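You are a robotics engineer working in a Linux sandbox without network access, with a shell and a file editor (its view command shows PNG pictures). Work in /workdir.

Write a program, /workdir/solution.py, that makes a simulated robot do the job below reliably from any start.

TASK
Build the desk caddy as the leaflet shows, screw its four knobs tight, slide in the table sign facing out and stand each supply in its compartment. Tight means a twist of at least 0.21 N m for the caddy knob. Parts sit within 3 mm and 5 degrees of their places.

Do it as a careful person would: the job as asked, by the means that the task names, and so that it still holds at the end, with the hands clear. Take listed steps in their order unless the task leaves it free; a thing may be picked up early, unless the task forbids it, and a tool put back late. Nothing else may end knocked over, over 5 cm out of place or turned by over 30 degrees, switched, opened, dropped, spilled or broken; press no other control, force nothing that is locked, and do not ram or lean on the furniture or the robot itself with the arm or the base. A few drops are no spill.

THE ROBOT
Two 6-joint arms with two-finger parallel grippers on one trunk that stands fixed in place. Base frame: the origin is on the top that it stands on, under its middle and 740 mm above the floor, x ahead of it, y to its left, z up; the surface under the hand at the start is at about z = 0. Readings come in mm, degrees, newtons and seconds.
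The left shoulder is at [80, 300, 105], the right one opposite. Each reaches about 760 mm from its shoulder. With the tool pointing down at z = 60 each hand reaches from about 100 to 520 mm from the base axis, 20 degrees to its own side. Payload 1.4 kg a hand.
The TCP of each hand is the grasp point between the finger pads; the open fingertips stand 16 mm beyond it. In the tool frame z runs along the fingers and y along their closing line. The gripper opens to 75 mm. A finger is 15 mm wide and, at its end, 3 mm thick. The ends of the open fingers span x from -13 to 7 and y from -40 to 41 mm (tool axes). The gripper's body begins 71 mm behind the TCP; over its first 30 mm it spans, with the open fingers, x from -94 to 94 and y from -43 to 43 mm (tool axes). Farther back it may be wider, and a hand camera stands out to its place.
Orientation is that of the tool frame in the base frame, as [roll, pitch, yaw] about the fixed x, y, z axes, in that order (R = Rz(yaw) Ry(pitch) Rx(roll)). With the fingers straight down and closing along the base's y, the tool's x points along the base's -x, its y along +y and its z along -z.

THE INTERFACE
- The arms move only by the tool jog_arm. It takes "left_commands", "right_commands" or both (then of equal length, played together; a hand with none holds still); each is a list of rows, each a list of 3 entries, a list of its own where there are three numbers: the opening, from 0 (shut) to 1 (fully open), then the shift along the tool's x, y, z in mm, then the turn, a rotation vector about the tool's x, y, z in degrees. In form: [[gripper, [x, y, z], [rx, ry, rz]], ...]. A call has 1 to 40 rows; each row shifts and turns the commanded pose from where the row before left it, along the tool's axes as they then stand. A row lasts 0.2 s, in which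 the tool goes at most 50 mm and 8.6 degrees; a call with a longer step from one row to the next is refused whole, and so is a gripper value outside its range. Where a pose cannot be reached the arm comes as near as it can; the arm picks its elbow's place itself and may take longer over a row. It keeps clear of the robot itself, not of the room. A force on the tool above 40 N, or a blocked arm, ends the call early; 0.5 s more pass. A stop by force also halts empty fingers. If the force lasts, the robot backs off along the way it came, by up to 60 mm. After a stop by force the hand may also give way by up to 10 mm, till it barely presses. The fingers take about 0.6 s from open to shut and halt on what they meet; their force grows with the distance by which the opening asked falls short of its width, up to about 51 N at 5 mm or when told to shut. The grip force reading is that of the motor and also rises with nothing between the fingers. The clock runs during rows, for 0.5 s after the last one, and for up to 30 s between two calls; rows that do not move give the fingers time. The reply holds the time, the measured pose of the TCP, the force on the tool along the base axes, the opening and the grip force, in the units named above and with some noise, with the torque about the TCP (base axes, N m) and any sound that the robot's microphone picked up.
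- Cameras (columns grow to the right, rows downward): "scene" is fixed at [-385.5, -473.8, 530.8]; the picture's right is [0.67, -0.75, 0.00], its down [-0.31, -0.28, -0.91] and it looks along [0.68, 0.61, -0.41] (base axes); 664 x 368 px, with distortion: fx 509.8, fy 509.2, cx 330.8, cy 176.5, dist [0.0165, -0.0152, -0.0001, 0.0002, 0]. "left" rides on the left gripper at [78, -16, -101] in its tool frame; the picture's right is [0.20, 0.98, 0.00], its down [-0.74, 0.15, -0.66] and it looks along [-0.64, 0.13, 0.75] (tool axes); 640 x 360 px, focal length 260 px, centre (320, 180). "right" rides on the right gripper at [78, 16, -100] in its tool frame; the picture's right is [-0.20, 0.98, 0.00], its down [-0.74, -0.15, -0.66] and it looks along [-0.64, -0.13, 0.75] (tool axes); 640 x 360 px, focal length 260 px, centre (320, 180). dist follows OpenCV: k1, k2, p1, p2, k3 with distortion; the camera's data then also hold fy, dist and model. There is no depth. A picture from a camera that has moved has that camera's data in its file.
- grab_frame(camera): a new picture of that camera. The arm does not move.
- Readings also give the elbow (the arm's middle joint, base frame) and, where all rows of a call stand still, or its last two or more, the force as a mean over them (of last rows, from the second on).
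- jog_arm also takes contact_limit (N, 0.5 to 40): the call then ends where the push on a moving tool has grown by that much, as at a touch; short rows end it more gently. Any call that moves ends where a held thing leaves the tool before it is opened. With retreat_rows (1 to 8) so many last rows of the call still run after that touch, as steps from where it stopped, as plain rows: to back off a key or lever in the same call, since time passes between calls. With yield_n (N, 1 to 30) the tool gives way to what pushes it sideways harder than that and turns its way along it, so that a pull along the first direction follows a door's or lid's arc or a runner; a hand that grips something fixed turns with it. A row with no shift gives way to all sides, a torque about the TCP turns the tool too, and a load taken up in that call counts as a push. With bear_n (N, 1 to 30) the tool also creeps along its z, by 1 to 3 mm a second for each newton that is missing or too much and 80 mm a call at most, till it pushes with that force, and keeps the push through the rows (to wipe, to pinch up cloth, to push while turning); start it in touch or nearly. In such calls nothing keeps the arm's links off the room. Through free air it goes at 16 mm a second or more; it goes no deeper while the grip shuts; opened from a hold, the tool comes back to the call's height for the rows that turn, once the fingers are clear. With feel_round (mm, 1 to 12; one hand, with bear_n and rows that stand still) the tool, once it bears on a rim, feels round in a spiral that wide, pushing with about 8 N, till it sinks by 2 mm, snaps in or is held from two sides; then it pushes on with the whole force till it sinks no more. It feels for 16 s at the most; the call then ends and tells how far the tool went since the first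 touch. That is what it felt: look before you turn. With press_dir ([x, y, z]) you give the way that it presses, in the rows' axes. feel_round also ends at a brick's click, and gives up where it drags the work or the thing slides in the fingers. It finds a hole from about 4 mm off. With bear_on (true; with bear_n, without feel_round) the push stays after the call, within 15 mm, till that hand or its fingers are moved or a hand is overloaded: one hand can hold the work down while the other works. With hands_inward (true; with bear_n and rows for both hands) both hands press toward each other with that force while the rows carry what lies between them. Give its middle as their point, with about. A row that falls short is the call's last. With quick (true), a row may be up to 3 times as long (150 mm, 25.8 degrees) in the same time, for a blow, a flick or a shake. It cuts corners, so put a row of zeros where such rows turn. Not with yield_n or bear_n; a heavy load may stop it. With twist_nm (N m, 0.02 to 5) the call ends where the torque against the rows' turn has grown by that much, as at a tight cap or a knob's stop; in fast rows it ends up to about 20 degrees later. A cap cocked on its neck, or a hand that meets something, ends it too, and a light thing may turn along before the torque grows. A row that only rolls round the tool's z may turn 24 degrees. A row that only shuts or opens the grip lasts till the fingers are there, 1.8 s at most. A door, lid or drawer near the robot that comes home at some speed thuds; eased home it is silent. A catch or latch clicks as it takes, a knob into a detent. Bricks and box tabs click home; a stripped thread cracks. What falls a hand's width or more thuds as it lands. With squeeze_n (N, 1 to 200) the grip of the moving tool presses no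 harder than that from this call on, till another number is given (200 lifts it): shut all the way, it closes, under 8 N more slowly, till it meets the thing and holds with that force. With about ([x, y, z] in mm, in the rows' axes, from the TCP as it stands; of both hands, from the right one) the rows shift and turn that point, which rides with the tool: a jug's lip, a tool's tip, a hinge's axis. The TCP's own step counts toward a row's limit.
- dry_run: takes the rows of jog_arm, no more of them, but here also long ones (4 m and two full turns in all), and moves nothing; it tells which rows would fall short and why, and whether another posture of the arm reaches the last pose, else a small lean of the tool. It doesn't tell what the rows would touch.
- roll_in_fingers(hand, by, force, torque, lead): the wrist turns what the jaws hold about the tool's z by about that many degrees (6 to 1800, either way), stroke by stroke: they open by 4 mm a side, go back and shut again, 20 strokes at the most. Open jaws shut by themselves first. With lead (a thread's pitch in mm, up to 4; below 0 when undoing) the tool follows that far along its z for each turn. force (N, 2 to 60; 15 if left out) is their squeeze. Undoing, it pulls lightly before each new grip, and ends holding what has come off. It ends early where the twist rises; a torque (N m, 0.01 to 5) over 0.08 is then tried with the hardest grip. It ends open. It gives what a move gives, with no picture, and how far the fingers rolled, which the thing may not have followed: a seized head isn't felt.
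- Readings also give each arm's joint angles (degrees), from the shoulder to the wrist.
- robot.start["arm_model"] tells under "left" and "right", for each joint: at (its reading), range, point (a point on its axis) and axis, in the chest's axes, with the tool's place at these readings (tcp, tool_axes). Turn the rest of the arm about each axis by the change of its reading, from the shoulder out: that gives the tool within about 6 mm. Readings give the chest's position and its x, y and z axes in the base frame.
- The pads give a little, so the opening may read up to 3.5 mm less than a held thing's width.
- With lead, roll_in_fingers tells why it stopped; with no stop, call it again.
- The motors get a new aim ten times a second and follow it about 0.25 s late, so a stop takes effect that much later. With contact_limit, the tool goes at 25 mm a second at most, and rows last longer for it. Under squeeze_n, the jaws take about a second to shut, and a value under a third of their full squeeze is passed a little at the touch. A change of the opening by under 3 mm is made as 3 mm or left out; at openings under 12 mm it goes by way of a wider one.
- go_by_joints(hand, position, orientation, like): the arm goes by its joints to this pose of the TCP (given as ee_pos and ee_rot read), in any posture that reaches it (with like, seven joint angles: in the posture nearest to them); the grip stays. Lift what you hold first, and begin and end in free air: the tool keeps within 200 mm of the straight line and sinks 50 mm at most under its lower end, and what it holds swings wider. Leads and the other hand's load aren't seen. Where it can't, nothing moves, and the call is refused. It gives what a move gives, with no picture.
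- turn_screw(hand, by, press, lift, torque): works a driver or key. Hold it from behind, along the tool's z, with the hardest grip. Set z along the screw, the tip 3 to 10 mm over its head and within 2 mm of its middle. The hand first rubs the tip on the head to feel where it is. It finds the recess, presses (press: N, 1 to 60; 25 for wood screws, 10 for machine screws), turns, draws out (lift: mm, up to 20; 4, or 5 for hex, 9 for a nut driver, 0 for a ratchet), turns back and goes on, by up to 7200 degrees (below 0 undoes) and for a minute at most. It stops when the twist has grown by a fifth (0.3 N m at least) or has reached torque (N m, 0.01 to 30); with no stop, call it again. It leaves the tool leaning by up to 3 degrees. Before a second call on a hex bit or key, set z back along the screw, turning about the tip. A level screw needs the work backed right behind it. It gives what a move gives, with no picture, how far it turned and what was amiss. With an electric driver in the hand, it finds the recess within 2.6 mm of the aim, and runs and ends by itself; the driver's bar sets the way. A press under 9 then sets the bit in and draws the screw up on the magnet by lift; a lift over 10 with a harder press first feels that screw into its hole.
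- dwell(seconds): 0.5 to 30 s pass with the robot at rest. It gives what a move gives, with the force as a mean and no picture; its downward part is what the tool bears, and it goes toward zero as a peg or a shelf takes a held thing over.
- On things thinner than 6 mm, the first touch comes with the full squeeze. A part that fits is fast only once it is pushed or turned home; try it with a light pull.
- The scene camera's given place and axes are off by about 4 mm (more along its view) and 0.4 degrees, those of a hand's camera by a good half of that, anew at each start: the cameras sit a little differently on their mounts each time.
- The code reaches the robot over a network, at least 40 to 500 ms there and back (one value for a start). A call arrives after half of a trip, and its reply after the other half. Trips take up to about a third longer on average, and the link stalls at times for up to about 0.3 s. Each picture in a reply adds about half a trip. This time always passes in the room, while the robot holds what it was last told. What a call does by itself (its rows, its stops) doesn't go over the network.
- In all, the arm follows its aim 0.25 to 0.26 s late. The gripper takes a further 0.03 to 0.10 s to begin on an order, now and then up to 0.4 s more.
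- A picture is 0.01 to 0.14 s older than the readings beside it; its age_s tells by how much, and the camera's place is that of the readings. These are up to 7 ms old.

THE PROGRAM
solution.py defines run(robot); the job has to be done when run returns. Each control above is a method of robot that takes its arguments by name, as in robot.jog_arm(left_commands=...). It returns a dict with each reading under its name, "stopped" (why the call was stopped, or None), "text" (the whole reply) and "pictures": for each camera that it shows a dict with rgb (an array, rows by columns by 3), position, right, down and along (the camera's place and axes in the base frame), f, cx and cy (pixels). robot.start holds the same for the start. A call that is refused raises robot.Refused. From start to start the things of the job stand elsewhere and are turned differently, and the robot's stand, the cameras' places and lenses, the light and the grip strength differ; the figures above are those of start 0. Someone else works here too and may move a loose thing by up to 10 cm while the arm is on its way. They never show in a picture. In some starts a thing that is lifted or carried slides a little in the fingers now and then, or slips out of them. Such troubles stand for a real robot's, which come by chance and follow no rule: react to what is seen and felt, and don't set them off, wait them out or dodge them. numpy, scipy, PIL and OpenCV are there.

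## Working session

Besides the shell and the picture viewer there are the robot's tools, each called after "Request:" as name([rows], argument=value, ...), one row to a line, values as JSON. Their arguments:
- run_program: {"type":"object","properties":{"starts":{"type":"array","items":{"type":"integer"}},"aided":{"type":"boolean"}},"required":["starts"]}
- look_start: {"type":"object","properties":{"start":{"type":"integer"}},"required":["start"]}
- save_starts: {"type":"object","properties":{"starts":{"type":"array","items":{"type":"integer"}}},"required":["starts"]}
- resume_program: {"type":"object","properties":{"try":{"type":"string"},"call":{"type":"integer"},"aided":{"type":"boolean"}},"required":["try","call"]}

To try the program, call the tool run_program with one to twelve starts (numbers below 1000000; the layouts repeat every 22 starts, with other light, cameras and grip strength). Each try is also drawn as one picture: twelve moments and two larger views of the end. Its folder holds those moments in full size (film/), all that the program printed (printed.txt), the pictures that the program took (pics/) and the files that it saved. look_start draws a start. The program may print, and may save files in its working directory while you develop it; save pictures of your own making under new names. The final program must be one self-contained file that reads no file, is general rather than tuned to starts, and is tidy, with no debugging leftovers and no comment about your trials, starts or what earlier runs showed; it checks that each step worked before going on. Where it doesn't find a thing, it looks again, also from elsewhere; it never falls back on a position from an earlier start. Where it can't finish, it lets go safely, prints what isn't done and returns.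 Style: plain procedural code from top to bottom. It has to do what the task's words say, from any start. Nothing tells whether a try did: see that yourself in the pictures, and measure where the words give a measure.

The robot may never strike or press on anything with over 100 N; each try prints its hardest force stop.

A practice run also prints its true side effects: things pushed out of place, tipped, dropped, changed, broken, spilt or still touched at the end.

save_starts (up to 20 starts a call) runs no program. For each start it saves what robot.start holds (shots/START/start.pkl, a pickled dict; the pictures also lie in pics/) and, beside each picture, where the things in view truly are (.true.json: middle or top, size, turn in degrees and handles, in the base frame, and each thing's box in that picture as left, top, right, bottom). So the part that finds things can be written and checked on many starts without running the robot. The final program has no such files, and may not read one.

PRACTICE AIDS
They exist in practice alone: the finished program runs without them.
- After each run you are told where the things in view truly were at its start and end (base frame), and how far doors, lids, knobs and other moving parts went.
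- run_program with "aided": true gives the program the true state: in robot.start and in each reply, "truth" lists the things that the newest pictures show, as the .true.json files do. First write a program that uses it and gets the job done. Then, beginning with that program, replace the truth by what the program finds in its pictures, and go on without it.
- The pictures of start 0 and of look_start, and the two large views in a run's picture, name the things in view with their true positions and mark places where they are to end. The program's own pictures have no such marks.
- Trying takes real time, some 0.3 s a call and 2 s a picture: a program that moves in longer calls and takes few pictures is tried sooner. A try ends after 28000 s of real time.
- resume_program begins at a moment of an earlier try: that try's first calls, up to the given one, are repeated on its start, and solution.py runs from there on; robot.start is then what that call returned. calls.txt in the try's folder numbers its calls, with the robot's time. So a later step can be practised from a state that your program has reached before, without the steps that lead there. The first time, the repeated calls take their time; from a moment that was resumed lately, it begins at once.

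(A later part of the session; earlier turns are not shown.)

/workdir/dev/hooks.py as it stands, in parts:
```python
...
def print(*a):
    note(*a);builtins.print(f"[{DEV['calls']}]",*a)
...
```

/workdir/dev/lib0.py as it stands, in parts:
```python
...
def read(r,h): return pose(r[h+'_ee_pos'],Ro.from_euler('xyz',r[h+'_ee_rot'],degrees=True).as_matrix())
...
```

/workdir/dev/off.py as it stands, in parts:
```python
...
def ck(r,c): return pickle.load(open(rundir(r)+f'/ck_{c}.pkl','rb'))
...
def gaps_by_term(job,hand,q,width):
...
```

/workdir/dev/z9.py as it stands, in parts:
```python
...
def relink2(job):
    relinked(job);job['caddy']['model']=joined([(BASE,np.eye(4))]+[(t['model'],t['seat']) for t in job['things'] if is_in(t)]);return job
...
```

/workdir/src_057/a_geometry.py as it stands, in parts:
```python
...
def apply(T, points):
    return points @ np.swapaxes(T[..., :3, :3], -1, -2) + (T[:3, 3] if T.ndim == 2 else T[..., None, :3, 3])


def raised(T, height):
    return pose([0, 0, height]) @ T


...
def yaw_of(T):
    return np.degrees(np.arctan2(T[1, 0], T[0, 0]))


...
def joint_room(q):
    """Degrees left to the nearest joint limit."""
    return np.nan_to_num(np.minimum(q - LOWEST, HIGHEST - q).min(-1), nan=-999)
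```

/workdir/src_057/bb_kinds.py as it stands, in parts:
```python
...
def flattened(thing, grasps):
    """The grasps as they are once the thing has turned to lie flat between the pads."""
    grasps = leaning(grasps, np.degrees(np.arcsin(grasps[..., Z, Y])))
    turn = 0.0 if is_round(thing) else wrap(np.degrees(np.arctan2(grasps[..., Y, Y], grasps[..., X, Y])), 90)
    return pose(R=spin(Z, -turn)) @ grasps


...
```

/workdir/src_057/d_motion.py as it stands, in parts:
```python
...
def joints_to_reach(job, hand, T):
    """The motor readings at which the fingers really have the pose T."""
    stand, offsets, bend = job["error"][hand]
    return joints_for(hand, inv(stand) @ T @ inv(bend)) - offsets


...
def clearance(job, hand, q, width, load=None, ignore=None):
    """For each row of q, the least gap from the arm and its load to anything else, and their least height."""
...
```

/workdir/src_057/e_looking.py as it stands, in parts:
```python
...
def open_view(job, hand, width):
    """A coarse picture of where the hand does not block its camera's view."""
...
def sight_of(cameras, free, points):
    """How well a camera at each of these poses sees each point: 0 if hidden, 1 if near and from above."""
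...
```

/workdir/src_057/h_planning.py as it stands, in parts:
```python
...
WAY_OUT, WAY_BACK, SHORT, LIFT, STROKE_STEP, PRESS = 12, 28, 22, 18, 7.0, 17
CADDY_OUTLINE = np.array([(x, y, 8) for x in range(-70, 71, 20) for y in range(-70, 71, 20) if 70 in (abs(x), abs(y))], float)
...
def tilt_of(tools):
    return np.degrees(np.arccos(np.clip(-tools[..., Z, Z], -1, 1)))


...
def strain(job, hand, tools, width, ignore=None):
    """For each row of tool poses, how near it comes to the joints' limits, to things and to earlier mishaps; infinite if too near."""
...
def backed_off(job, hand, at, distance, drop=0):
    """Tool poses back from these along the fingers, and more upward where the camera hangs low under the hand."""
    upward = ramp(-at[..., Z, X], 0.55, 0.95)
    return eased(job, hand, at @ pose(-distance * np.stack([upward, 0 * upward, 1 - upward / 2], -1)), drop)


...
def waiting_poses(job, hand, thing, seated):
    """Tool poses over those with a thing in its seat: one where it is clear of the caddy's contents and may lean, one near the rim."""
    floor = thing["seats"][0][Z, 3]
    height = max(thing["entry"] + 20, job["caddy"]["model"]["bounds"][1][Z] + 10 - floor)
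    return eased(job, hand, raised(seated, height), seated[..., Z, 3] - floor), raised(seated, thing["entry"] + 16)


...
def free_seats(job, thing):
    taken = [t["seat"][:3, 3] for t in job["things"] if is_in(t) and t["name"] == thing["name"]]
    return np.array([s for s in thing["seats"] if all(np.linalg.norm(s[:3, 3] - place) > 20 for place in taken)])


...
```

View /workdir/v/v2.png

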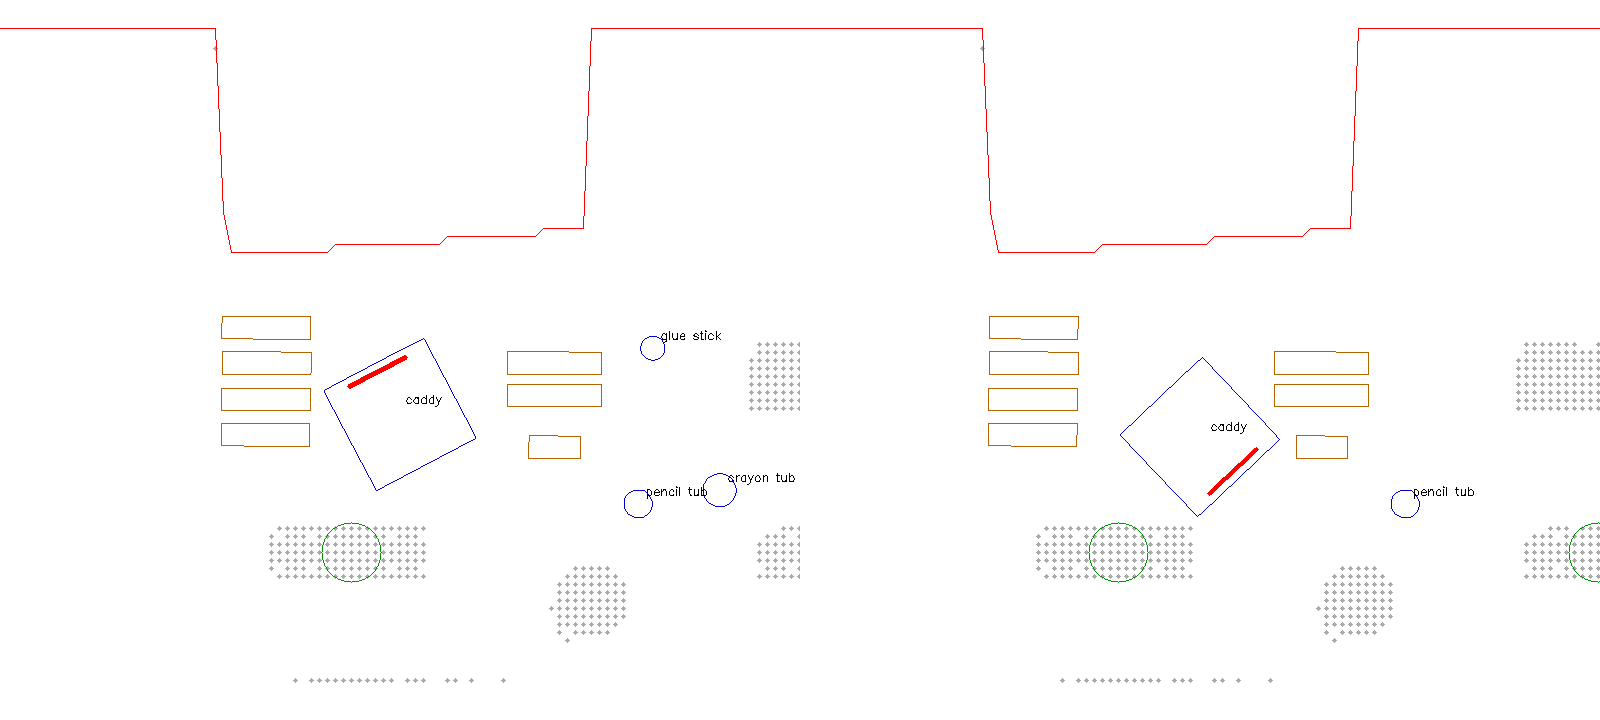

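```bash
cd /workdir && cat > dev/z20.py <<'EOF'
exec(open('/workdir/dev/z9.py').read())
r,c=sys.argv[2].split(':');job=relink2(ck(r,int(c)));t=[t for t in job['things'] if t['name'].startswith(sys.argv[1]) and t['state']!='built'][0]
caddy=job['caddy']['pose']
for hand in job['hands']:
    tools=np.unique((free_seats(job,t)[:,None]@flattened(t,t['grasps'])).reshape(-1,4,4).round(5),axis=0)
    at=caddy@raised(tools,t['release']);over,near=waiting_poses(job,hand,t,caddy@tools);w=t['thickness']+WAY_OUT
    res={}
    for nm,T in (('at',at),('near',near),('over',over)):
        q=joints_to_reach(job,hand,T);g,h=clearance(job,hand,q,w);res[nm]=(joint_room(q),g,q)
    seen=(sight_of(over@job['mount'][hand],open_view(job,hand,t['thickness']),apply(caddy,CADDY_OUTLINE))>0).mean(1)
    ok=(res['at'][0]>1)&(res['at'][1]>0)&(tilt_of(at)<50)
    print(hand,ok.sum())
    for n in np.where(ok)[0][:24]:
        print(round(float(tilt_of(at[n]))),round(yaw_of(tools[n])),round(tools[n][2,3]),[(k,round(float(v[0][n]),1),round(float(v[1][n]),1)) for k,v in res.items()],seen[n].round(2),res['over'][2][n], gaps_by_term(job,hand,res['over'][2][n],w)[:1])
# handles
for hand in job['hands']:
    for part in [p for p in job['things'] if p['state']=='built' and len(p['handles'])]:
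        g=caddy@part['seat']@part['handles']
        c=strain(job,hand,np.stack([g,backed_off(job,hand,g,part['standoff'])],1),part['opening'])
        q=joints_to_reach(job,hand,g)
        print(hand,part['name'],np.isfinite(c).sum(),c.min().round(1),(joint_room(q)>1).sum(),clearance(job,hand,q,part['opening'])[0][joint_room(q)>1].round(0))
EOF
python3 dev/z20.py pencil 057_start495:1196 | cut -c1-260
```

```text
left 55
0 180 108 [('at', 11.4, 0.2), ('near', -6.1, 42.3), ('over', -9.6, 55.4)] 0.54 [ 12.64 -27.81  96.19  97.6   79.12 -33.51] [(34.2, 'self')]
15 180 109 [('at', 3.0, 0.3), ('near', -14.8, 31.6), ('over', -17.3, 39.2)] 0.89 [ 21.59 -17.54  90.29 105.26  88.08 -26.32] [(17.2, 'self')]
15 180 107 [('at', 19.1, 0.1), ('near', 2.8, 48.3), ('over', -4.4, 38.8)] 0.32 [  6.29 -33.05  99.82  92.39  71.27 -37.39] [(38.2, 'self')]
15 -150 107 [('at', 18.7, 1.7), ('near', 4.1, 49.8), ('over', 3.0, 6.2)] 0.11 [ 31.18 -42.66 105.55  85.02  98.85  10.94] [(39.6, 'self')]
15 -135 107 [('at', 18.9, 1.7), ('near', 3.3, 44.8), ('over', -2.5, 18.5)] 0.04 [ 47.31 -38.39 103.48  90.55 115.2   38.54] [(69.5, 'link', 0, 'caddy')]
45 165 113 [('at', 8.3, 2.8), ('near', 4.7, 46.6), ('over', -2.5, 75.3)] 0.0 [ 13.23 -25.48  95.43  90.48  66.68 -44.73] [(59.9, 'self')]
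15 135 107 [('at', 11.9, 0.3), ('near', -5.0, 44.7), ('over', -18.4, 71.9)] 0.61 [ 28.27 -13.23  85.48 106.38  80.98 -64.41] [(71.9, 'link', 0, 'caddy')]
30 -135 107 [('at', 10.5, 2.1), ('near', 12.1, 42.4), ('over', 2.6, 30.7)] 0.0 [ 40.63 -37.12 103.23  85.36 113.13  31.53] [(70.1, 'link', 0, 'caddy')]
45 150 113 [('at', 10.0, 6.9), ('near', -6.4, 54.0), ('over', -8.3, 72.8)] 0.21 [ 23.81 -17.38  89.65  96.33  71.77 -51.71] [(71.4, 'self')]
30 135 107 [('at', 10.4, 2.1), ('near', -6.4, 42.2), ('over', -15.2, 71.3)] 0.46 [ 31.4  -13.19  86.47 103.24  78.61 -60.94] [(71.3, 'link', 0, 'caddy')]
0 -120 108 [('at', 11.4, 1.6), ('near', -6.0, 43.2), ('over', -11.9, 62.0)] 0.43 [ 37.67 -25.74  94.87  99.87 106.64  47.78] [(70.4, 'link', 0, 'caddy')]
45 135 113 [('at', 1.1, 12.7), ('near', -16.2, 49.5), ('over', -13.7, 72.7)] 0.21 [ 23.99 -15.93  88.34 101.75  68.73 -67.3 ] [(72.7, 'link', 0, 'caddy')]
0 120 108 [('at', 9.2, 1.6), ('near', -7.9, 43.0), ('over', -21.7, 71.4)] 0.82 [ 31.06 -12.93  85.75 109.72  87.03 -77.01] [(71.4, 'link', 0, 'caddy')]
15 -120 109 [('at', 3.9, 1.0), ('near', -13.9, 42.6), ('over', -17.5, 72.4)] 0.64 [ 25.42 -17.51  90.25 105.45  94.32  37.24] [(72.4, 'link', 0, 'caddy')]
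15 -120 107 [('at', 18.1, 3.9), ('near', 1.6, 40.5), ('over', -8.6, 60.4)] 0.11 [ 38.62 -26.95  95.46  96.63 111.39  47.45] [(70.3, 'link', 0, 'caddy')]
15 120 107 [('at', 8.5, 3.9), ('near', -8.5, 40.4), ('over', -20.3, 70.1)] 0.71 [ 40.08 -11.45  85.37 108.28  88.01 -67.98] [(70.1, 'link', 0, 'caddy')]
30 -120 107 [('at', 12.4, 4.9), ('near', 7.8, 38.7), ('over', -4.3, 68.1)] 0.0 [ 34.75 -26.61  95.9   92.3  112.28  42.77] [(70.8, 'link', 0, 'caddy')]
30 120 107 [('at', 4.2, 4.9), ('near', -13.0, 38.6), ('over', -17.7, 70.2)] 0.54 [ 39.23 -12.49  86.72 105.74  82.45 -68.62] [(70.2, 'link', 0, 'caddy')]
0 -105 108 [('at', 11.1, 3.4), ('near', -6.3, 39.3), ('over', -15.9, 71.1)] 0.43 [ 32.75 -19.73  90.49 103.94 104.55  58.73] [(71.1, 'link', 0, 'caddy')]
0 105 108 [('at', 8.3, 3.4), ('near', -8.7, 39.2), ('over', -22.0, 69.8)] 0.89 [ 43.6  -13.7   87.79 110.03  94.76 -79.44] [(69.8, 'link', 0, 'caddy')]
15 -105 109 [('at', 5.0, 1.7), ('near', -12.8, 41.9), ('over', -18.3, 72.3)] 0.61 [ 26.19 -16.88  89.83 106.33  95.53  52.99] [(72.3, 'link', 0, 'caddy')]
15 -105 107 [('at', 15.7, 2.9), ('near', -0.9, 37.4), ('over', -13.6, 71.7)] 0.29 [ 29.16 -18.98  89.5  101.65 106.52  54.66] [(71.7, 'link', 0, 'caddy')]
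15 105 109 [('at', 8.5, 0.8), ('near', -8.9, 41.9), ('over', -21.5, 71.0)] 0.93 [ 33.66 -14.6   88.64 109.52  93.99 -89.4 ] [(71.0, 'link', 0, 'caddy')]
15 105 107 [('at', 5.1, 2.9), ('near', -12.0, 37.3), ('over', -20.7, 69.3)] 0.82 [ 54.   -12.35  89.   108.75  96.29 -68.97] [(69.3, 'link', 0, 'caddy')]
right 6
30 180 109 [('at', 3.0, 0.2), ('near', -999.0, -999.0), ('over', -999.0, -999.0)] 0.54 [ 62.08    nan    nan    nan  60.28 114.86] [(191.8, 'link', 1, 'pencil tube')]
45 -105 113 [('at', 25.5, 5.1), ('near', -999.0, -999.0), ('over', 14.4, -0.2)] 0.0 [ 88.44  35.21  43.42  59.99 137.51  44.08] [(19.8, 'hand', 'parked', 0)]
45 -90 113 [('at', 39.8, 3.1), ('near', 13.5, 17.6), ('over', 13.6, 4.6)] 0.0 [ 82.21  33.46  42.55  58.55 118.33  29.76] [(24.6, 'hand', 'parked', 0)]
45 -75 113 [('at', 47.0, 4.4), ('near', 25.0, 15.4), ('over', 10.8, 6.3)] 0.0 [ 77.62  34.14  39.85  59.12 102.72  16.77] [(26.3, 'hand', 'parked', 0)]
30 -75 107 [('at', 7.0, 1.7), ('near', -999.0, -999.0), ('over', 14.1, 8.0)] 0.0 [ 77.89  32.49  43.08  60.58 102.19  17.67] [(28.0, 'hand', 'parked', 0)]
45 -60 113 [('at', 49.4, 1.8), ('near', 28.4, 16.4), ('over', 16.2, 12.4)] 0.0 [73.91 31.18 45.25 55.01 88.75  4.2 ] [(32.4, 'hand', 'parked', 0)]
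left yellow wall 0 inf 11 [-15. -14. -14. -16. -14. -15. -13. -14. -14. -13. -14.]
left green wall 0 inf 6 [-13. -14. -14. -10.  -3.  -7.]
left blue wall 0 inf 9 [ -0.  -1.  -6. -10. -15. -15. -14. -14. -14.]
left post 0 inf 14 [-22. -21. -22. -19. -10.  -5.  -6.  -3. -14. -23.  -4.  -3. -14. -23.]
left post 0 inf 14 [-23. -21. -18. -10.  -4.  -3. -13. -16.  -5.  -4.  -3. -13. -16. -19.]
left post 0 inf 13 [-22.  -4. -22. -15. -12.  -4. -17.  -5.  -4.  -3.  -4.  -5.  -8.]
left post 0 inf 14 [-24. -21. -18. -27. -24. -20. -18. -14. -15.  -5.  -6.  -6. -18. -21.]
right yellow wall 0 inf 5 [-15. -14. -14. -14. -14.]
right green wall 0 inf 0 []
right blue wall 0 inf 2 [-14. -14.]
right post 0 inf 11 [-22. -19. -10.  -5. -22. -19. -10.  -5.  -5.  -4.  -3.]
right post 0 inf 3 [ -5. -16. -19.]
right post 0 inf 1 [-6.]
right post 0 inf 6 [-14. -15.  -5. -18. -21. -20.]
```

```bash
cd /workdir && cat src/d_motion.py
```

```text
# ---------------------------------------------------------------- where the hands really are

def read_pose(reading, hand):
    return pose(reading[hand + "_ee_pos"], Rotation.from_euler("xyz", reading[hand + "_ee_rot"], degrees=True).as_matrix())


def motor_joints(job, hand):
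    return joints_for(hand, read_pose(job["reading"], hand))


def arm_error(x):
    """How a real arm differs from its readings: the pose of its stand, its joints' offsets and a bend at its hand."""
    return pose(x[6:9], spin(X, x[11]) @ spin(Y, x[12])), x[:6], pose(R=spin(X, x[9]) @ spin(Y, x[10]))


def true_pose(job, hand, q=None):
    """The fingers' real pose at these motor readings, or at the present ones."""
    stand, offsets, bend = job["error"][hand]
    return stand @ tool_at(hand, (motor_joints(job, hand) if q is None else q) + offsets) @ bend


def joints_to_reach(job, hand, T):
    """The motor readings at which the fingers really have the pose T."""
    stand, offsets, bend = job["error"][hand]
    return joints_for(hand, inv(stand) @ T @ inv(bend)) - offsets


def held_up(job, hand):
    """How far the hand is above its aim."""
    return (true_pose(job, hand) - true_pose(job, hand, job["aim"][hand]))[Z, 3]


def other(hand):
    return "left" if hand == "right" else "right"


# ---------------------------------------------------------------- keeping clear

FINGER_BALLS = np.array([(3, 1.5, 13, 3), (-5, 1.5, 7, 3), (4, 2.5, 2, 4), (-15, 2, 0, 4), (2, 3, -12, 6), (-12, 3, -12, 6),
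                         (-24, 2, -12, 6), (0, 6, -28, 9), (-18, 5, -28, 9), (-37, 4, -28, 8), (0, 10, -47, 13),
                         (-26, 8, -47, 12), (-52, 6, -50, 12), (2, 13, -60, 14), (-34, 11, -62, 14),
                         (-62, 12, -59, 14), (-85, 14, -60, 14)])
BODY_BALLS = np.array([(x, y, -90, 24) for x in (-70, -38, -4) for y in (-20, 20)] + [(-44, 0, -125, 45), (40, 0, -112, 16)])
LINK_RADII = np.array([20, 34, 40] + [44] * 9)
MAST_BALLS = np.array([(0, 0, 5, 52), (0, 0, 55, 38)] + [(-0.34 * (z - 60), 0, z, 28) for z in range(90, 620, 30)])
COLUMN_BALLS = np.array([(60, y, z, 38) for y in (-300, 300) for z in (15, 45, 75, 105)])
FINGER_ZONES = np.array([(-3, -1, 9, 7), (-34, 6, -27, 10), (-1, 3, -50, 19), (-80, 12, -62, 16)])
HAND_ZONES = np.array([(-47, 18, -133, 63), (-38, -18, -73, 32), (-20, 2, -103, 50), (-44, -26, -169, 53), (82, -19, -101, 12)])
FIXED_ZONES = np.array([(65, y, 36, 39) for y in (-376, -224, 224, 376)] + [(59, y, 72, 45) for y in (-300, 300)]
                       + [(-1, 0, 29, 55), (-10, 0, 73, 44)] + [(-0.34 * (z - 65), 0, z, 29) for z in range(90, 400, 25)])
SHOULDER_ZONES = np.array([(-13, 0, -7, 58)])
UPPER_ARM_ZONES = np.array([(7, 0, 24, 43), (-1, 0, 85, 39), (-23, 0, 158, 55), (0, 0, 230, 36)])
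PARKED = np.array([-15, -30, 85, 75, 90, 0.0])
LEAFLET_SLOPE, LEAFLET_HEIGHT, WRIST_OFF_AXIS = 0.4, 290, 65
NEAREST_LEAFLET, NEAREST_WALL, NEAREST_BACK_WALL = 400, 570, 600
OVER_EVERYTHING, OVER_CLUTTER, BLOCKED = 145, 65, 100
UNKNOWN_ROOM = {"far edge": ([0], [NEAREST_LEAFLET]), "back wall": NEAREST_BACK_WALL,
                "side edges": (-NEAREST_WALL, NEAREST_WALL), "floor": OVER_EVERYTHING}


def on_both_fingers(balls, width):
    return np.vstack([balls * [1, side, 1, 1] + [0, side * width / 2, 0, 0] for side in (1, -1)])


def arm_balls(job, hand, q, width):
    """Centres and radii of balls that cover the hand, and of balls that cover the arm's links."""
    joints = arm_chain(hand, q)[0]
    local = np.vstack([on_both_fingers(FINGER_BALLS, width), BODY_BALLS, [*apply(job["mount"][hand], np.array([0, 0, -10])), 28]])
    links = joints[:1] + [a + (b - a) * k / count for a, b, count in zip(joints, joints[1:], (5, 5, 1)) for k in range(1, count + 1)]
    return (apply(true_pose(job, hand, q), local[:, :3]), local[:, 3]), (np.stack(links, -2), LINK_RADII)


def gap_to_thing(thing, centres, radii):
    """For each row of balls, the least gap to the thing."""
    model, local = thing["model"], apply(inv(thing["pose"]), centres.reshape(-1, 3)).T[:, None].copy()
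    x, y, radius, bottom, top, _ = model["cylinders"].T[..., None]
    beyond_boxes = np.maximum(model["low"].T[..., None] - local, local - model["high"].T[..., None])
    beyond_cylinders = np.stack([np.hypot(local[X] - x, local[Y] - y) - radius, np.maximum(bottom - local[Z], local[Z] - top)])
    gaps = [np.sqrt(np.square(np.maximum(d, 0)).sum(0)) + np.minimum(d.max(0), 0) for d in (beyond_boxes, beyond_cylinders)]
    return (np.vstack(gaps).min(0).reshape(centres.shape[:-1]) - radii).min(-1)


def gap_to_balls(centres, radii, other_centres, other_radii):
    distance = np.sqrt(sum(np.square(centres[..., None, :, k] - other_centres[..., :, None, k]) for k in (X, Y, Z)))
    return ((distance - np.reshape(other_radii, (-1, 1))).min(-2) - radii).min(-1)


def gap_to_zones(hand, q, width):
    """The gap by the robot's own rule, which keeps wide zones round its hand clear of those round its other parts."""
    own = np.vstack([on_both_fingers(FINGER_ZONES, width), HAND_ZONES * [1, SIDE[hand], 1, 1]])
    centres = apply(tool_at(hand, q), own[:, :3])
    elbow_room = 150.5 + 0.23 * q[..., 1] - q[..., 2]
    gaps = [3 * elbow_room, gap_to_balls(centres, own[:, 3], FIXED_ZONES[:, :3], FIXED_ZONES[:, 3])]
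    for arm, angles in ((hand, q), (other(hand), PARKED)):
        shoulder = pose(arm_root(arm), spin(Z, -SIDE[arm] * angles[..., 0])) @ pose([SHOULDER_OUT, 0, 0])
        for frame, zones in ((shoulder, SHOULDER_ZONES), (shoulder @ pose(R=spin(Y, angles[..., 1])), UPPER_ARM_ZONES)):
            gaps.append(gap_to_balls(centres, own[:, 3], apply(frame, zones[:, :3]), zones[:, 3]))
    return np.min(gaps, 0)


def gap_to_room(job, centres, radii):
    """Clearance from the leaflets that lean at the far side of the table and from the walls."""
    x, y, z = np.moveaxis(centres, -1, 0)
    ahead = {aside: (np.interp(y + aside, *job["far edge"]) + LEAFLET_SLOPE * z - x) / np.hypot(1, LEAFLET_SLOPE)
             for aside in (0, -15, 15, -30, 30)}
    leaflet = np.minimum.reduce([ahead[0]] + [np.hypot(np.maximum(gap, 0), aside) for aside, gap in ahead.items()])
    right, left = job["side edges"]
    return (np.minimum.reduce([np.maximum(leaflet, z - LEAFLET_HEIGHT), job["back wall"] - x, left - y, y - right]) - radii).min(-1)


def gap_to_fixtures(job, centres, radii):
    """Clearance from the room and from the camera's mast."""
    return np.minimum(gap_to_room(job, centres, radii), gap_to_balls(centres, radii, MAST_BALLS[:, :3], MAST_BALLS[:, 3]))


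def gap_to_things(job, centres, radii, ignore=None):
    """For each row of balls, the least gap to what stands on the table."""
    gap = np.full(len(centres), 999.0)
    for thing in standing_things(job) + job["racks"]:
        near = np.linalg.norm(centres - thing["pose"][:3, 3], axis=-1) - radii < 190
        rows, columns = near.any(1), near.any(0)
        if rows.any() and thing is not ignore:
            gap[rows] = np.minimum(gap[rows], gap_to_thing(thing, centres[rows][:, columns], radii[columns] + thing["margin"]))
    return gap


def clearance(job, hand, q, width, load=None, ignore=None):
    """For each row of q, the least gap from the arm and its load to anything else, and their least height."""
    (centres, radii), (links, link_radii) = arm_balls(job, hand, q, width)
    if load:
        carried = apply(true_pose(job, hand, q) @ load["grip"], load["model"]["points"][::3])
        centres, radii = np.concatenate([centres, carried], -2), np.r_[radii, np.zeros(carried.shape[-2])]
    lowest = (centres[..., Z] - radii).min(-1)
    gaps = [gap_to_balls(centres, radii, COLUMN_BALLS[:, :3], COLUMN_BALLS[:, 3]),
            gap_to_balls(centres, radii, links[..., :5, :], 22), gap_to_zones(hand, q, width) + min(job["troubles"] - 3, 0),
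            ((links[..., -1, :] - arm_root(hand)) * spin(Z, -SIDE[hand] * q[..., 0])[..., X]).sum(-1) - WRIST_OFF_AXIS]
    centres, radii = np.concatenate([centres, links], -2), np.r_[radii, link_radii]
    gaps += [gap_to_fixtures(job, centres, radii), gap_to_things(job, centres, radii, ignore)]
    for their_centres, their_radii in arm_balls(job, other(hand), PARKED, 75):
        gaps.append(gap_to_balls(centres, radii, their_centres[::2], their_radii[::2] + 20 * (their_centres[::2, Z] > 200)))
    return np.nan_to_num([np.min(gaps, 0), lowest], nan=-999)


def standing_things(job):
    """What stands on the table by itself; parts that are built in belong to the caddy's shape."""
    return [t for t in job["things"] if t["state"] == "loose"]


# ---------------------------------------------------------------- moving

FRICTION = np.array([0.2, 0.42, 0.47, 0.38, 0.35, 0.3])
DEGREES_PER_NM = np.array([0.72, 0.72, 0.72, 5.7, 5.7, 5.7])


def friction_at(q):
    """By how many degrees each joint trails its motor; at the shoulder that grows with the reach."""
    return FRICTION + [0, max(0.55 * np.sin(np.radians(q[1])), -0.25), 0, 0, 0, 0]


def pressing(job, hand, tools, force):
    """The aims with which the hand, held by a knob in these poses, presses down on the caddy with this force.

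    It leans toward the caddy's middle, since the caddy turns easily while the load is on one corner.
    """
    q, point = joints_to_reach(job, hand, tools), 0.4 * tools[:, None] + 0.6 * job["caddy"]["pose"]
    point[..., Z, 3] = tools[:, None, Z, 3]
    nudged = true_pose(job, hand, q[:, None] + np.degrees(0.001) * np.eye(6)) @ inv(tools[:, None]) @ point
    return q + force * (point - nudged)[..., Z, 3] * DEGREES_PER_NM


def rows_through(job, hand, postures):
    poses, opening = tool_at(hand, postures), float(np.clip(job["opening"][hand] / 75, 0, 1))
    return [[opening, step[:3].tolist(), step[3:].tolist()] for step in map(offset, poses[:-1], poses[1:])]


def motor_path(job, hand, path, haste=1):
    """What the motors are told so that the joints follow this path: each is kept ahead by its friction."""
    aim, lead = job["aim"][hand], job["lead"][hand]
    sent = [aim + lead]
    for q in path:
        aim, lead = q, np.clip(lead + 10 * (q - aim), -friction_at(q), friction_at(q))
        sent.extend(joint_path(hand, sent[-1], aim + lead, 49 * haste, 8.4 * haste))
    return sent, aim, lead


def drive(job, hand, path, rest=1, **options):
    """Leads the arm through these joint angles and lets it come to rest.

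    Returns whether a twist that was asked for ended the move; any other stop is a mishap.
    """
    sent, aim, lead = motor_path(job, hand, path, 3 if "quick" in options else 1)
    rows = rows_through(job, hand, sent + sent[-1:] * rest)
    for first in range(0, len(rows), 40):
        job["reading"] = job["robot"].jog_arm(**{hand + "_commands": rows[first:first + 40]}, **options)
        stop = job["reading"]["stopped"] or "out of reach" in job["reading"]["text"] and "a pose is out of reach"
        if stop:
            job["aim"][hand], job["lead"][hand], job["aim known"][hand] = motor_joints(job, hand), np.zeros(6), False
            if "twist_nm" in options and ("twist" in stop or "torque" in stop):
                return True
            raise RuntimeError(stop.split(";")[0])
    job["aim"][hand], job["lead"][hand] = aim, lead
    return False


def renew_aim(job, hand):
    """Tells the motors outright where to be: at the start and after a stop their aim is known only roughly."""
    q = np.clip(job["aim"][hand], LOWEST, HIGHEST)
    T = tool_at(hand, q)
    job["reading"] = job["robot"].go_by_joints(hand=hand, position=T[:3, 3].tolist(), like=np.insert(q, 2, 0).tolist(),
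                                               orientation=Rotation.from_matrix(T[:3, :3]).as_euler("xyz", degrees=True).tolist())
    job["aim"][hand], job["lead"][hand], job["aim known"][hand] = q, np.zeros(6), True


def would_follow(job, hand, path):
    """Asks the robot whether the arm would follow this path, without meeting the robot itself."""
    sent = np.array(motor_path(job, hand, path)[0])
    postures = sent[np.linspace(0, len(sent) - 1, min(len(sent), 41)).round().astype(int)]
    return "fall short" not in job["robot"].dry_run(**{hand + "_commands": rows_through(job, hand, postures)})["text"]


def joint_path(hand, start, end, mm=42, degrees=7.5):
    """Joint angles from start to end, in even steps no longer than given."""
    fine = tool_at(hand, np.linspace(start, end, 13))
    steps = offset(fine[:-1], fine[1:]) * 12
    count = max(np.linalg.norm(steps[:, :3], axis=1).max() / mm, np.linalg.norm(steps[:, 3:], axis=1).max() / degrees)
    return np.linspace(start, end, int(count) + 2)[1:]


def straight_path(job, hand, start, end, mm=30, degrees=6):
    """Motor angles that lead the fingers straight from one real pose to another."""
    step = offset(start, end)
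    count = int(max(np.linalg.norm(step[:3]) / mm, np.linalg.norm(step[3:]) / degrees)) + 1
    return joints_to_reach(job, hand, between(start, end, count))


def move_straight(job, hand, goal, mm=30, degrees=6, **options):
    path = straight_path(job, hand, true_pose(job, hand, job["aim"][hand]), goal, mm, degrees)
    if joint_room(path).min() < -7:
        raise RuntimeError("a pose is out of reach")
    drive(job, hand, np.clip(path, LOWEST + 0.5, HIGHEST - 0.5), **options)


def lifted(hand, q, height, inward):
    """A posture with the wrist higher and nearer to the arm's root; the hand tilts outward as far as it has to."""
    T = tool_at(hand, q)
    wrist = apply(T, WRIST_IN_TOOL)
    out = (wrist - arm_root(hand)) * [1, 1, 0]
    reach = np.linalg.norm(out)
    goal = wrist + [0, 0, height] - out / reach * min(inward, reach - 170)
    for tilt in range(0, 70, 5):
        R = Rotation.from_rotvec(np.cross(out / reach, [0, 0, 1]) * tilt, degrees=True).as_matrix() @ T[:3, :3]
        higher = joints_for(hand, pose(goal - R @ WRIST_IN_TOOL, R))
        if joint_room(higher) > min(3.0, joint_room(q)):
            return higher
    return q


def path_through(hand, stops, *steps):
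    return np.vstack([joint_path(hand, a, b, *steps) for a, b in zip(stops, stops[1:])])


def risk_of(job, hand, stops):
    """How much room the way through these postures lacks: 0 if it is wide and high, under 1 if it is wide.

    From BLOCKED on it may not be taken. Near its ends no more room is asked for than the ends have.
    """
    fine = np.vstack([stops[0], path_through(hand, stops, 15, 5)])
    places, width = tool_at(hand, fine)[:, :3, 3], max(job["opening"][hand], job["reading"][hand + "_gripper_width"])
    from_ends = np.linalg.norm(places[:, None] - places[[0, -1]], axis=2)
    gaps, heights = clearance(job, hand, fine, width, job["held"][hand])

    def lack(room, wanted, less, growth):
        return np.maximum(np.minimum(wanted, (room[[0, -1]] - less + growth * from_ends).min(1)) - room, 0)

    missing, narrow = lack(gaps, 6, 2, 0.1) + lack(heights, job["floor"], 4, 0.4), lack(gaps, 22, 2, 0.1)
    return (missing.any() * BLOCKED + 4 * (missing.max() + missing.mean()) + narrow.any() + narrow.max() + narrow.mean()
            + lack(heights, OVER_EVERYTHING, 4, 0.4).any() / 2)


def eased_way(job, hand, stops):
    """The risk and the stops of a way with more room, found by shifting those between its ends by chance."""
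    stops = np.array([stops[0]] + [(a * (2 - k) + b * k) / 2 for a, b in zip(stops, stops[1:]) for k in (1, 2)])
    risk = risk_of(job, hand, stops)
    for spread in [4, 9, 20] * 45:
        first, last = np.sort(job["random"].integers(1, len(stops) - 1, 2))
        other_stops, shift = stops.copy(), job["random"].normal(0, spread, 6) * (job["random"].random(6) < 0.5)
        other_stops[first:last + 1] = np.clip(stops[first:last + 1] + shift, LOWEST + 3, HIGHEST - 3)
        other_risk = risk_of(job, hand, other_stops)
        if other_risk < risk:
            risk, stops = other_risk, other_stops
        if risk < 1:
            break
    return risk, stops


def free_ways(job, hand, start, end):
    """Stops for ways between two postures that keep clear of everything, those with the most room first."""
    ways = []
    for height, inward in ((0, 0), (40, 0), (80, 0), (130, 0), (80, 100), (180, 60), (130, 200), (40, -70), (130, -70), (220, 300)):
        stops = [start, lifted(hand, start, height, inward), lifted(hand, end, height, inward), end] if height else [start, end]
        ways.append((risk_of(job, hand, stops), stops))
        if ways[-1][0] == 0:
            yield stops
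    ways.sort(key=lambda way: way[0])
    yield from [stops for risk, stops in ways if 0 < risk < 1]
    for risk, stops in (eased_way(job, hand, stops) for risk, stops in [way for way in ways if way[0] >= 1][:3]):
        note("eased way", risk)
        if risk < BLOCKED:
            yield stops


def travel_if_free(job, hand, q):
    """Takes the arm through free air to this posture, with the other one parked; tells whether there was a way."""
    if not job["aim known"][hand]:
        renew_aim(job, hand)
    for stops in free_ways(job, hand, job["aim"][hand], q):
        path = path_through(hand, stops)
        if job["at work"] == other(hand):
            park(job, other(hand))
        if would_follow(job, hand, path):
            job["at work"] = hand
            drive(job, hand, path)
            return True
    return False


def travel(job, hand, q):
    if not travel_if_free(job, hand, q):
        job["failed at"][hand].append(q)
        raise RuntimeError("there is no free way")


def set_opening(job, hand, width, **options):
    job["opening"][hand] = width
    drive(job, hand, [], **options)


def park(job, hand):
    travel(job, hand, PARKED)
    job["at work"] = None


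def usual_lag(lags):
    return np.mean([lag for lag, _ in lags[-4:]], 0)


def approach(job, hand, goal, lags, back):
    """Backs off and comes to the goal with every joint under way in the direction that it will keep.

    The joints then end with much the same lag behind the aim each time; lags collects it.
    """
    q = joints_to_reach(job, hand, goal)
    run_up = joints_to_reach(job, hand, pose(back) @ goal) - q
    sense = lags[0][1] if lags else np.where(run_up < 0, -1, 1)
    q = q + (usual_lag(lags) if lags else 0)
    aways = q + sense * np.maximum(np.outer([1, 0.6, 0.3], np.abs(run_up)), 0.7)
    away = aways[np.minimum(joint_room(aways), 0).argmax()]
    if not min(joint_room(q), joint_room(away)) > -1:
        raise RuntimeError("a pose is out of reach")
    drive(job, hand, np.vstack([joint_path(hand, job["aim"][hand], away, 25, 5), [away], joint_path(hand, away, q, 3, 0.8)]))
    lags.append((job["aim"][hand] - motor_joints(job, hand), sense))
    note("lag", lags[-1][0] * -sense, (true_pose(job, hand, q) - true_pose(job, hand))[:3, 3])
    if np.linalg.norm((true_pose(job, hand, q) - true_pose(job, hand))[:3, 3]) > 14:
        raise RuntimeError("something is in the hand's way")


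def settle(job, hand, goal, allowed):
    """Corrects the aim a little till the fingers are this near to the goal; tells whether they came near."""
    for _ in range(5):
        miss = np.abs(offset(goal, true_pose(job, hand)))
        note("settle", offset(goal, true_pose(job, hand)))
        if (miss < allowed).all() or held_up(job, hand) > 7 or not is_near(goal, true_pose(job, hand, job["aim"][hand]), 14):
            break
        move = joints_to_reach(job, hand, goal) - motor_joints(job, hand)
        drive(job, hand, joint_path(hand, job["aim"][hand], job["aim"][hand] + move * (np.abs(move) > 0.08), 4, 3))
    return (np.abs(offset(goal, true_pose(job, hand))) < 2 * np.array(allowed)).all()


def carry_on(job, hand, shift, mm=8, **options):
    """Moves the aim straight on by this shift in the room's axes."""
    start = true_pose(job, hand, job["aim"][hand])
    move_straight(job, hand, pose(shift) @ start, mm, **options)
```

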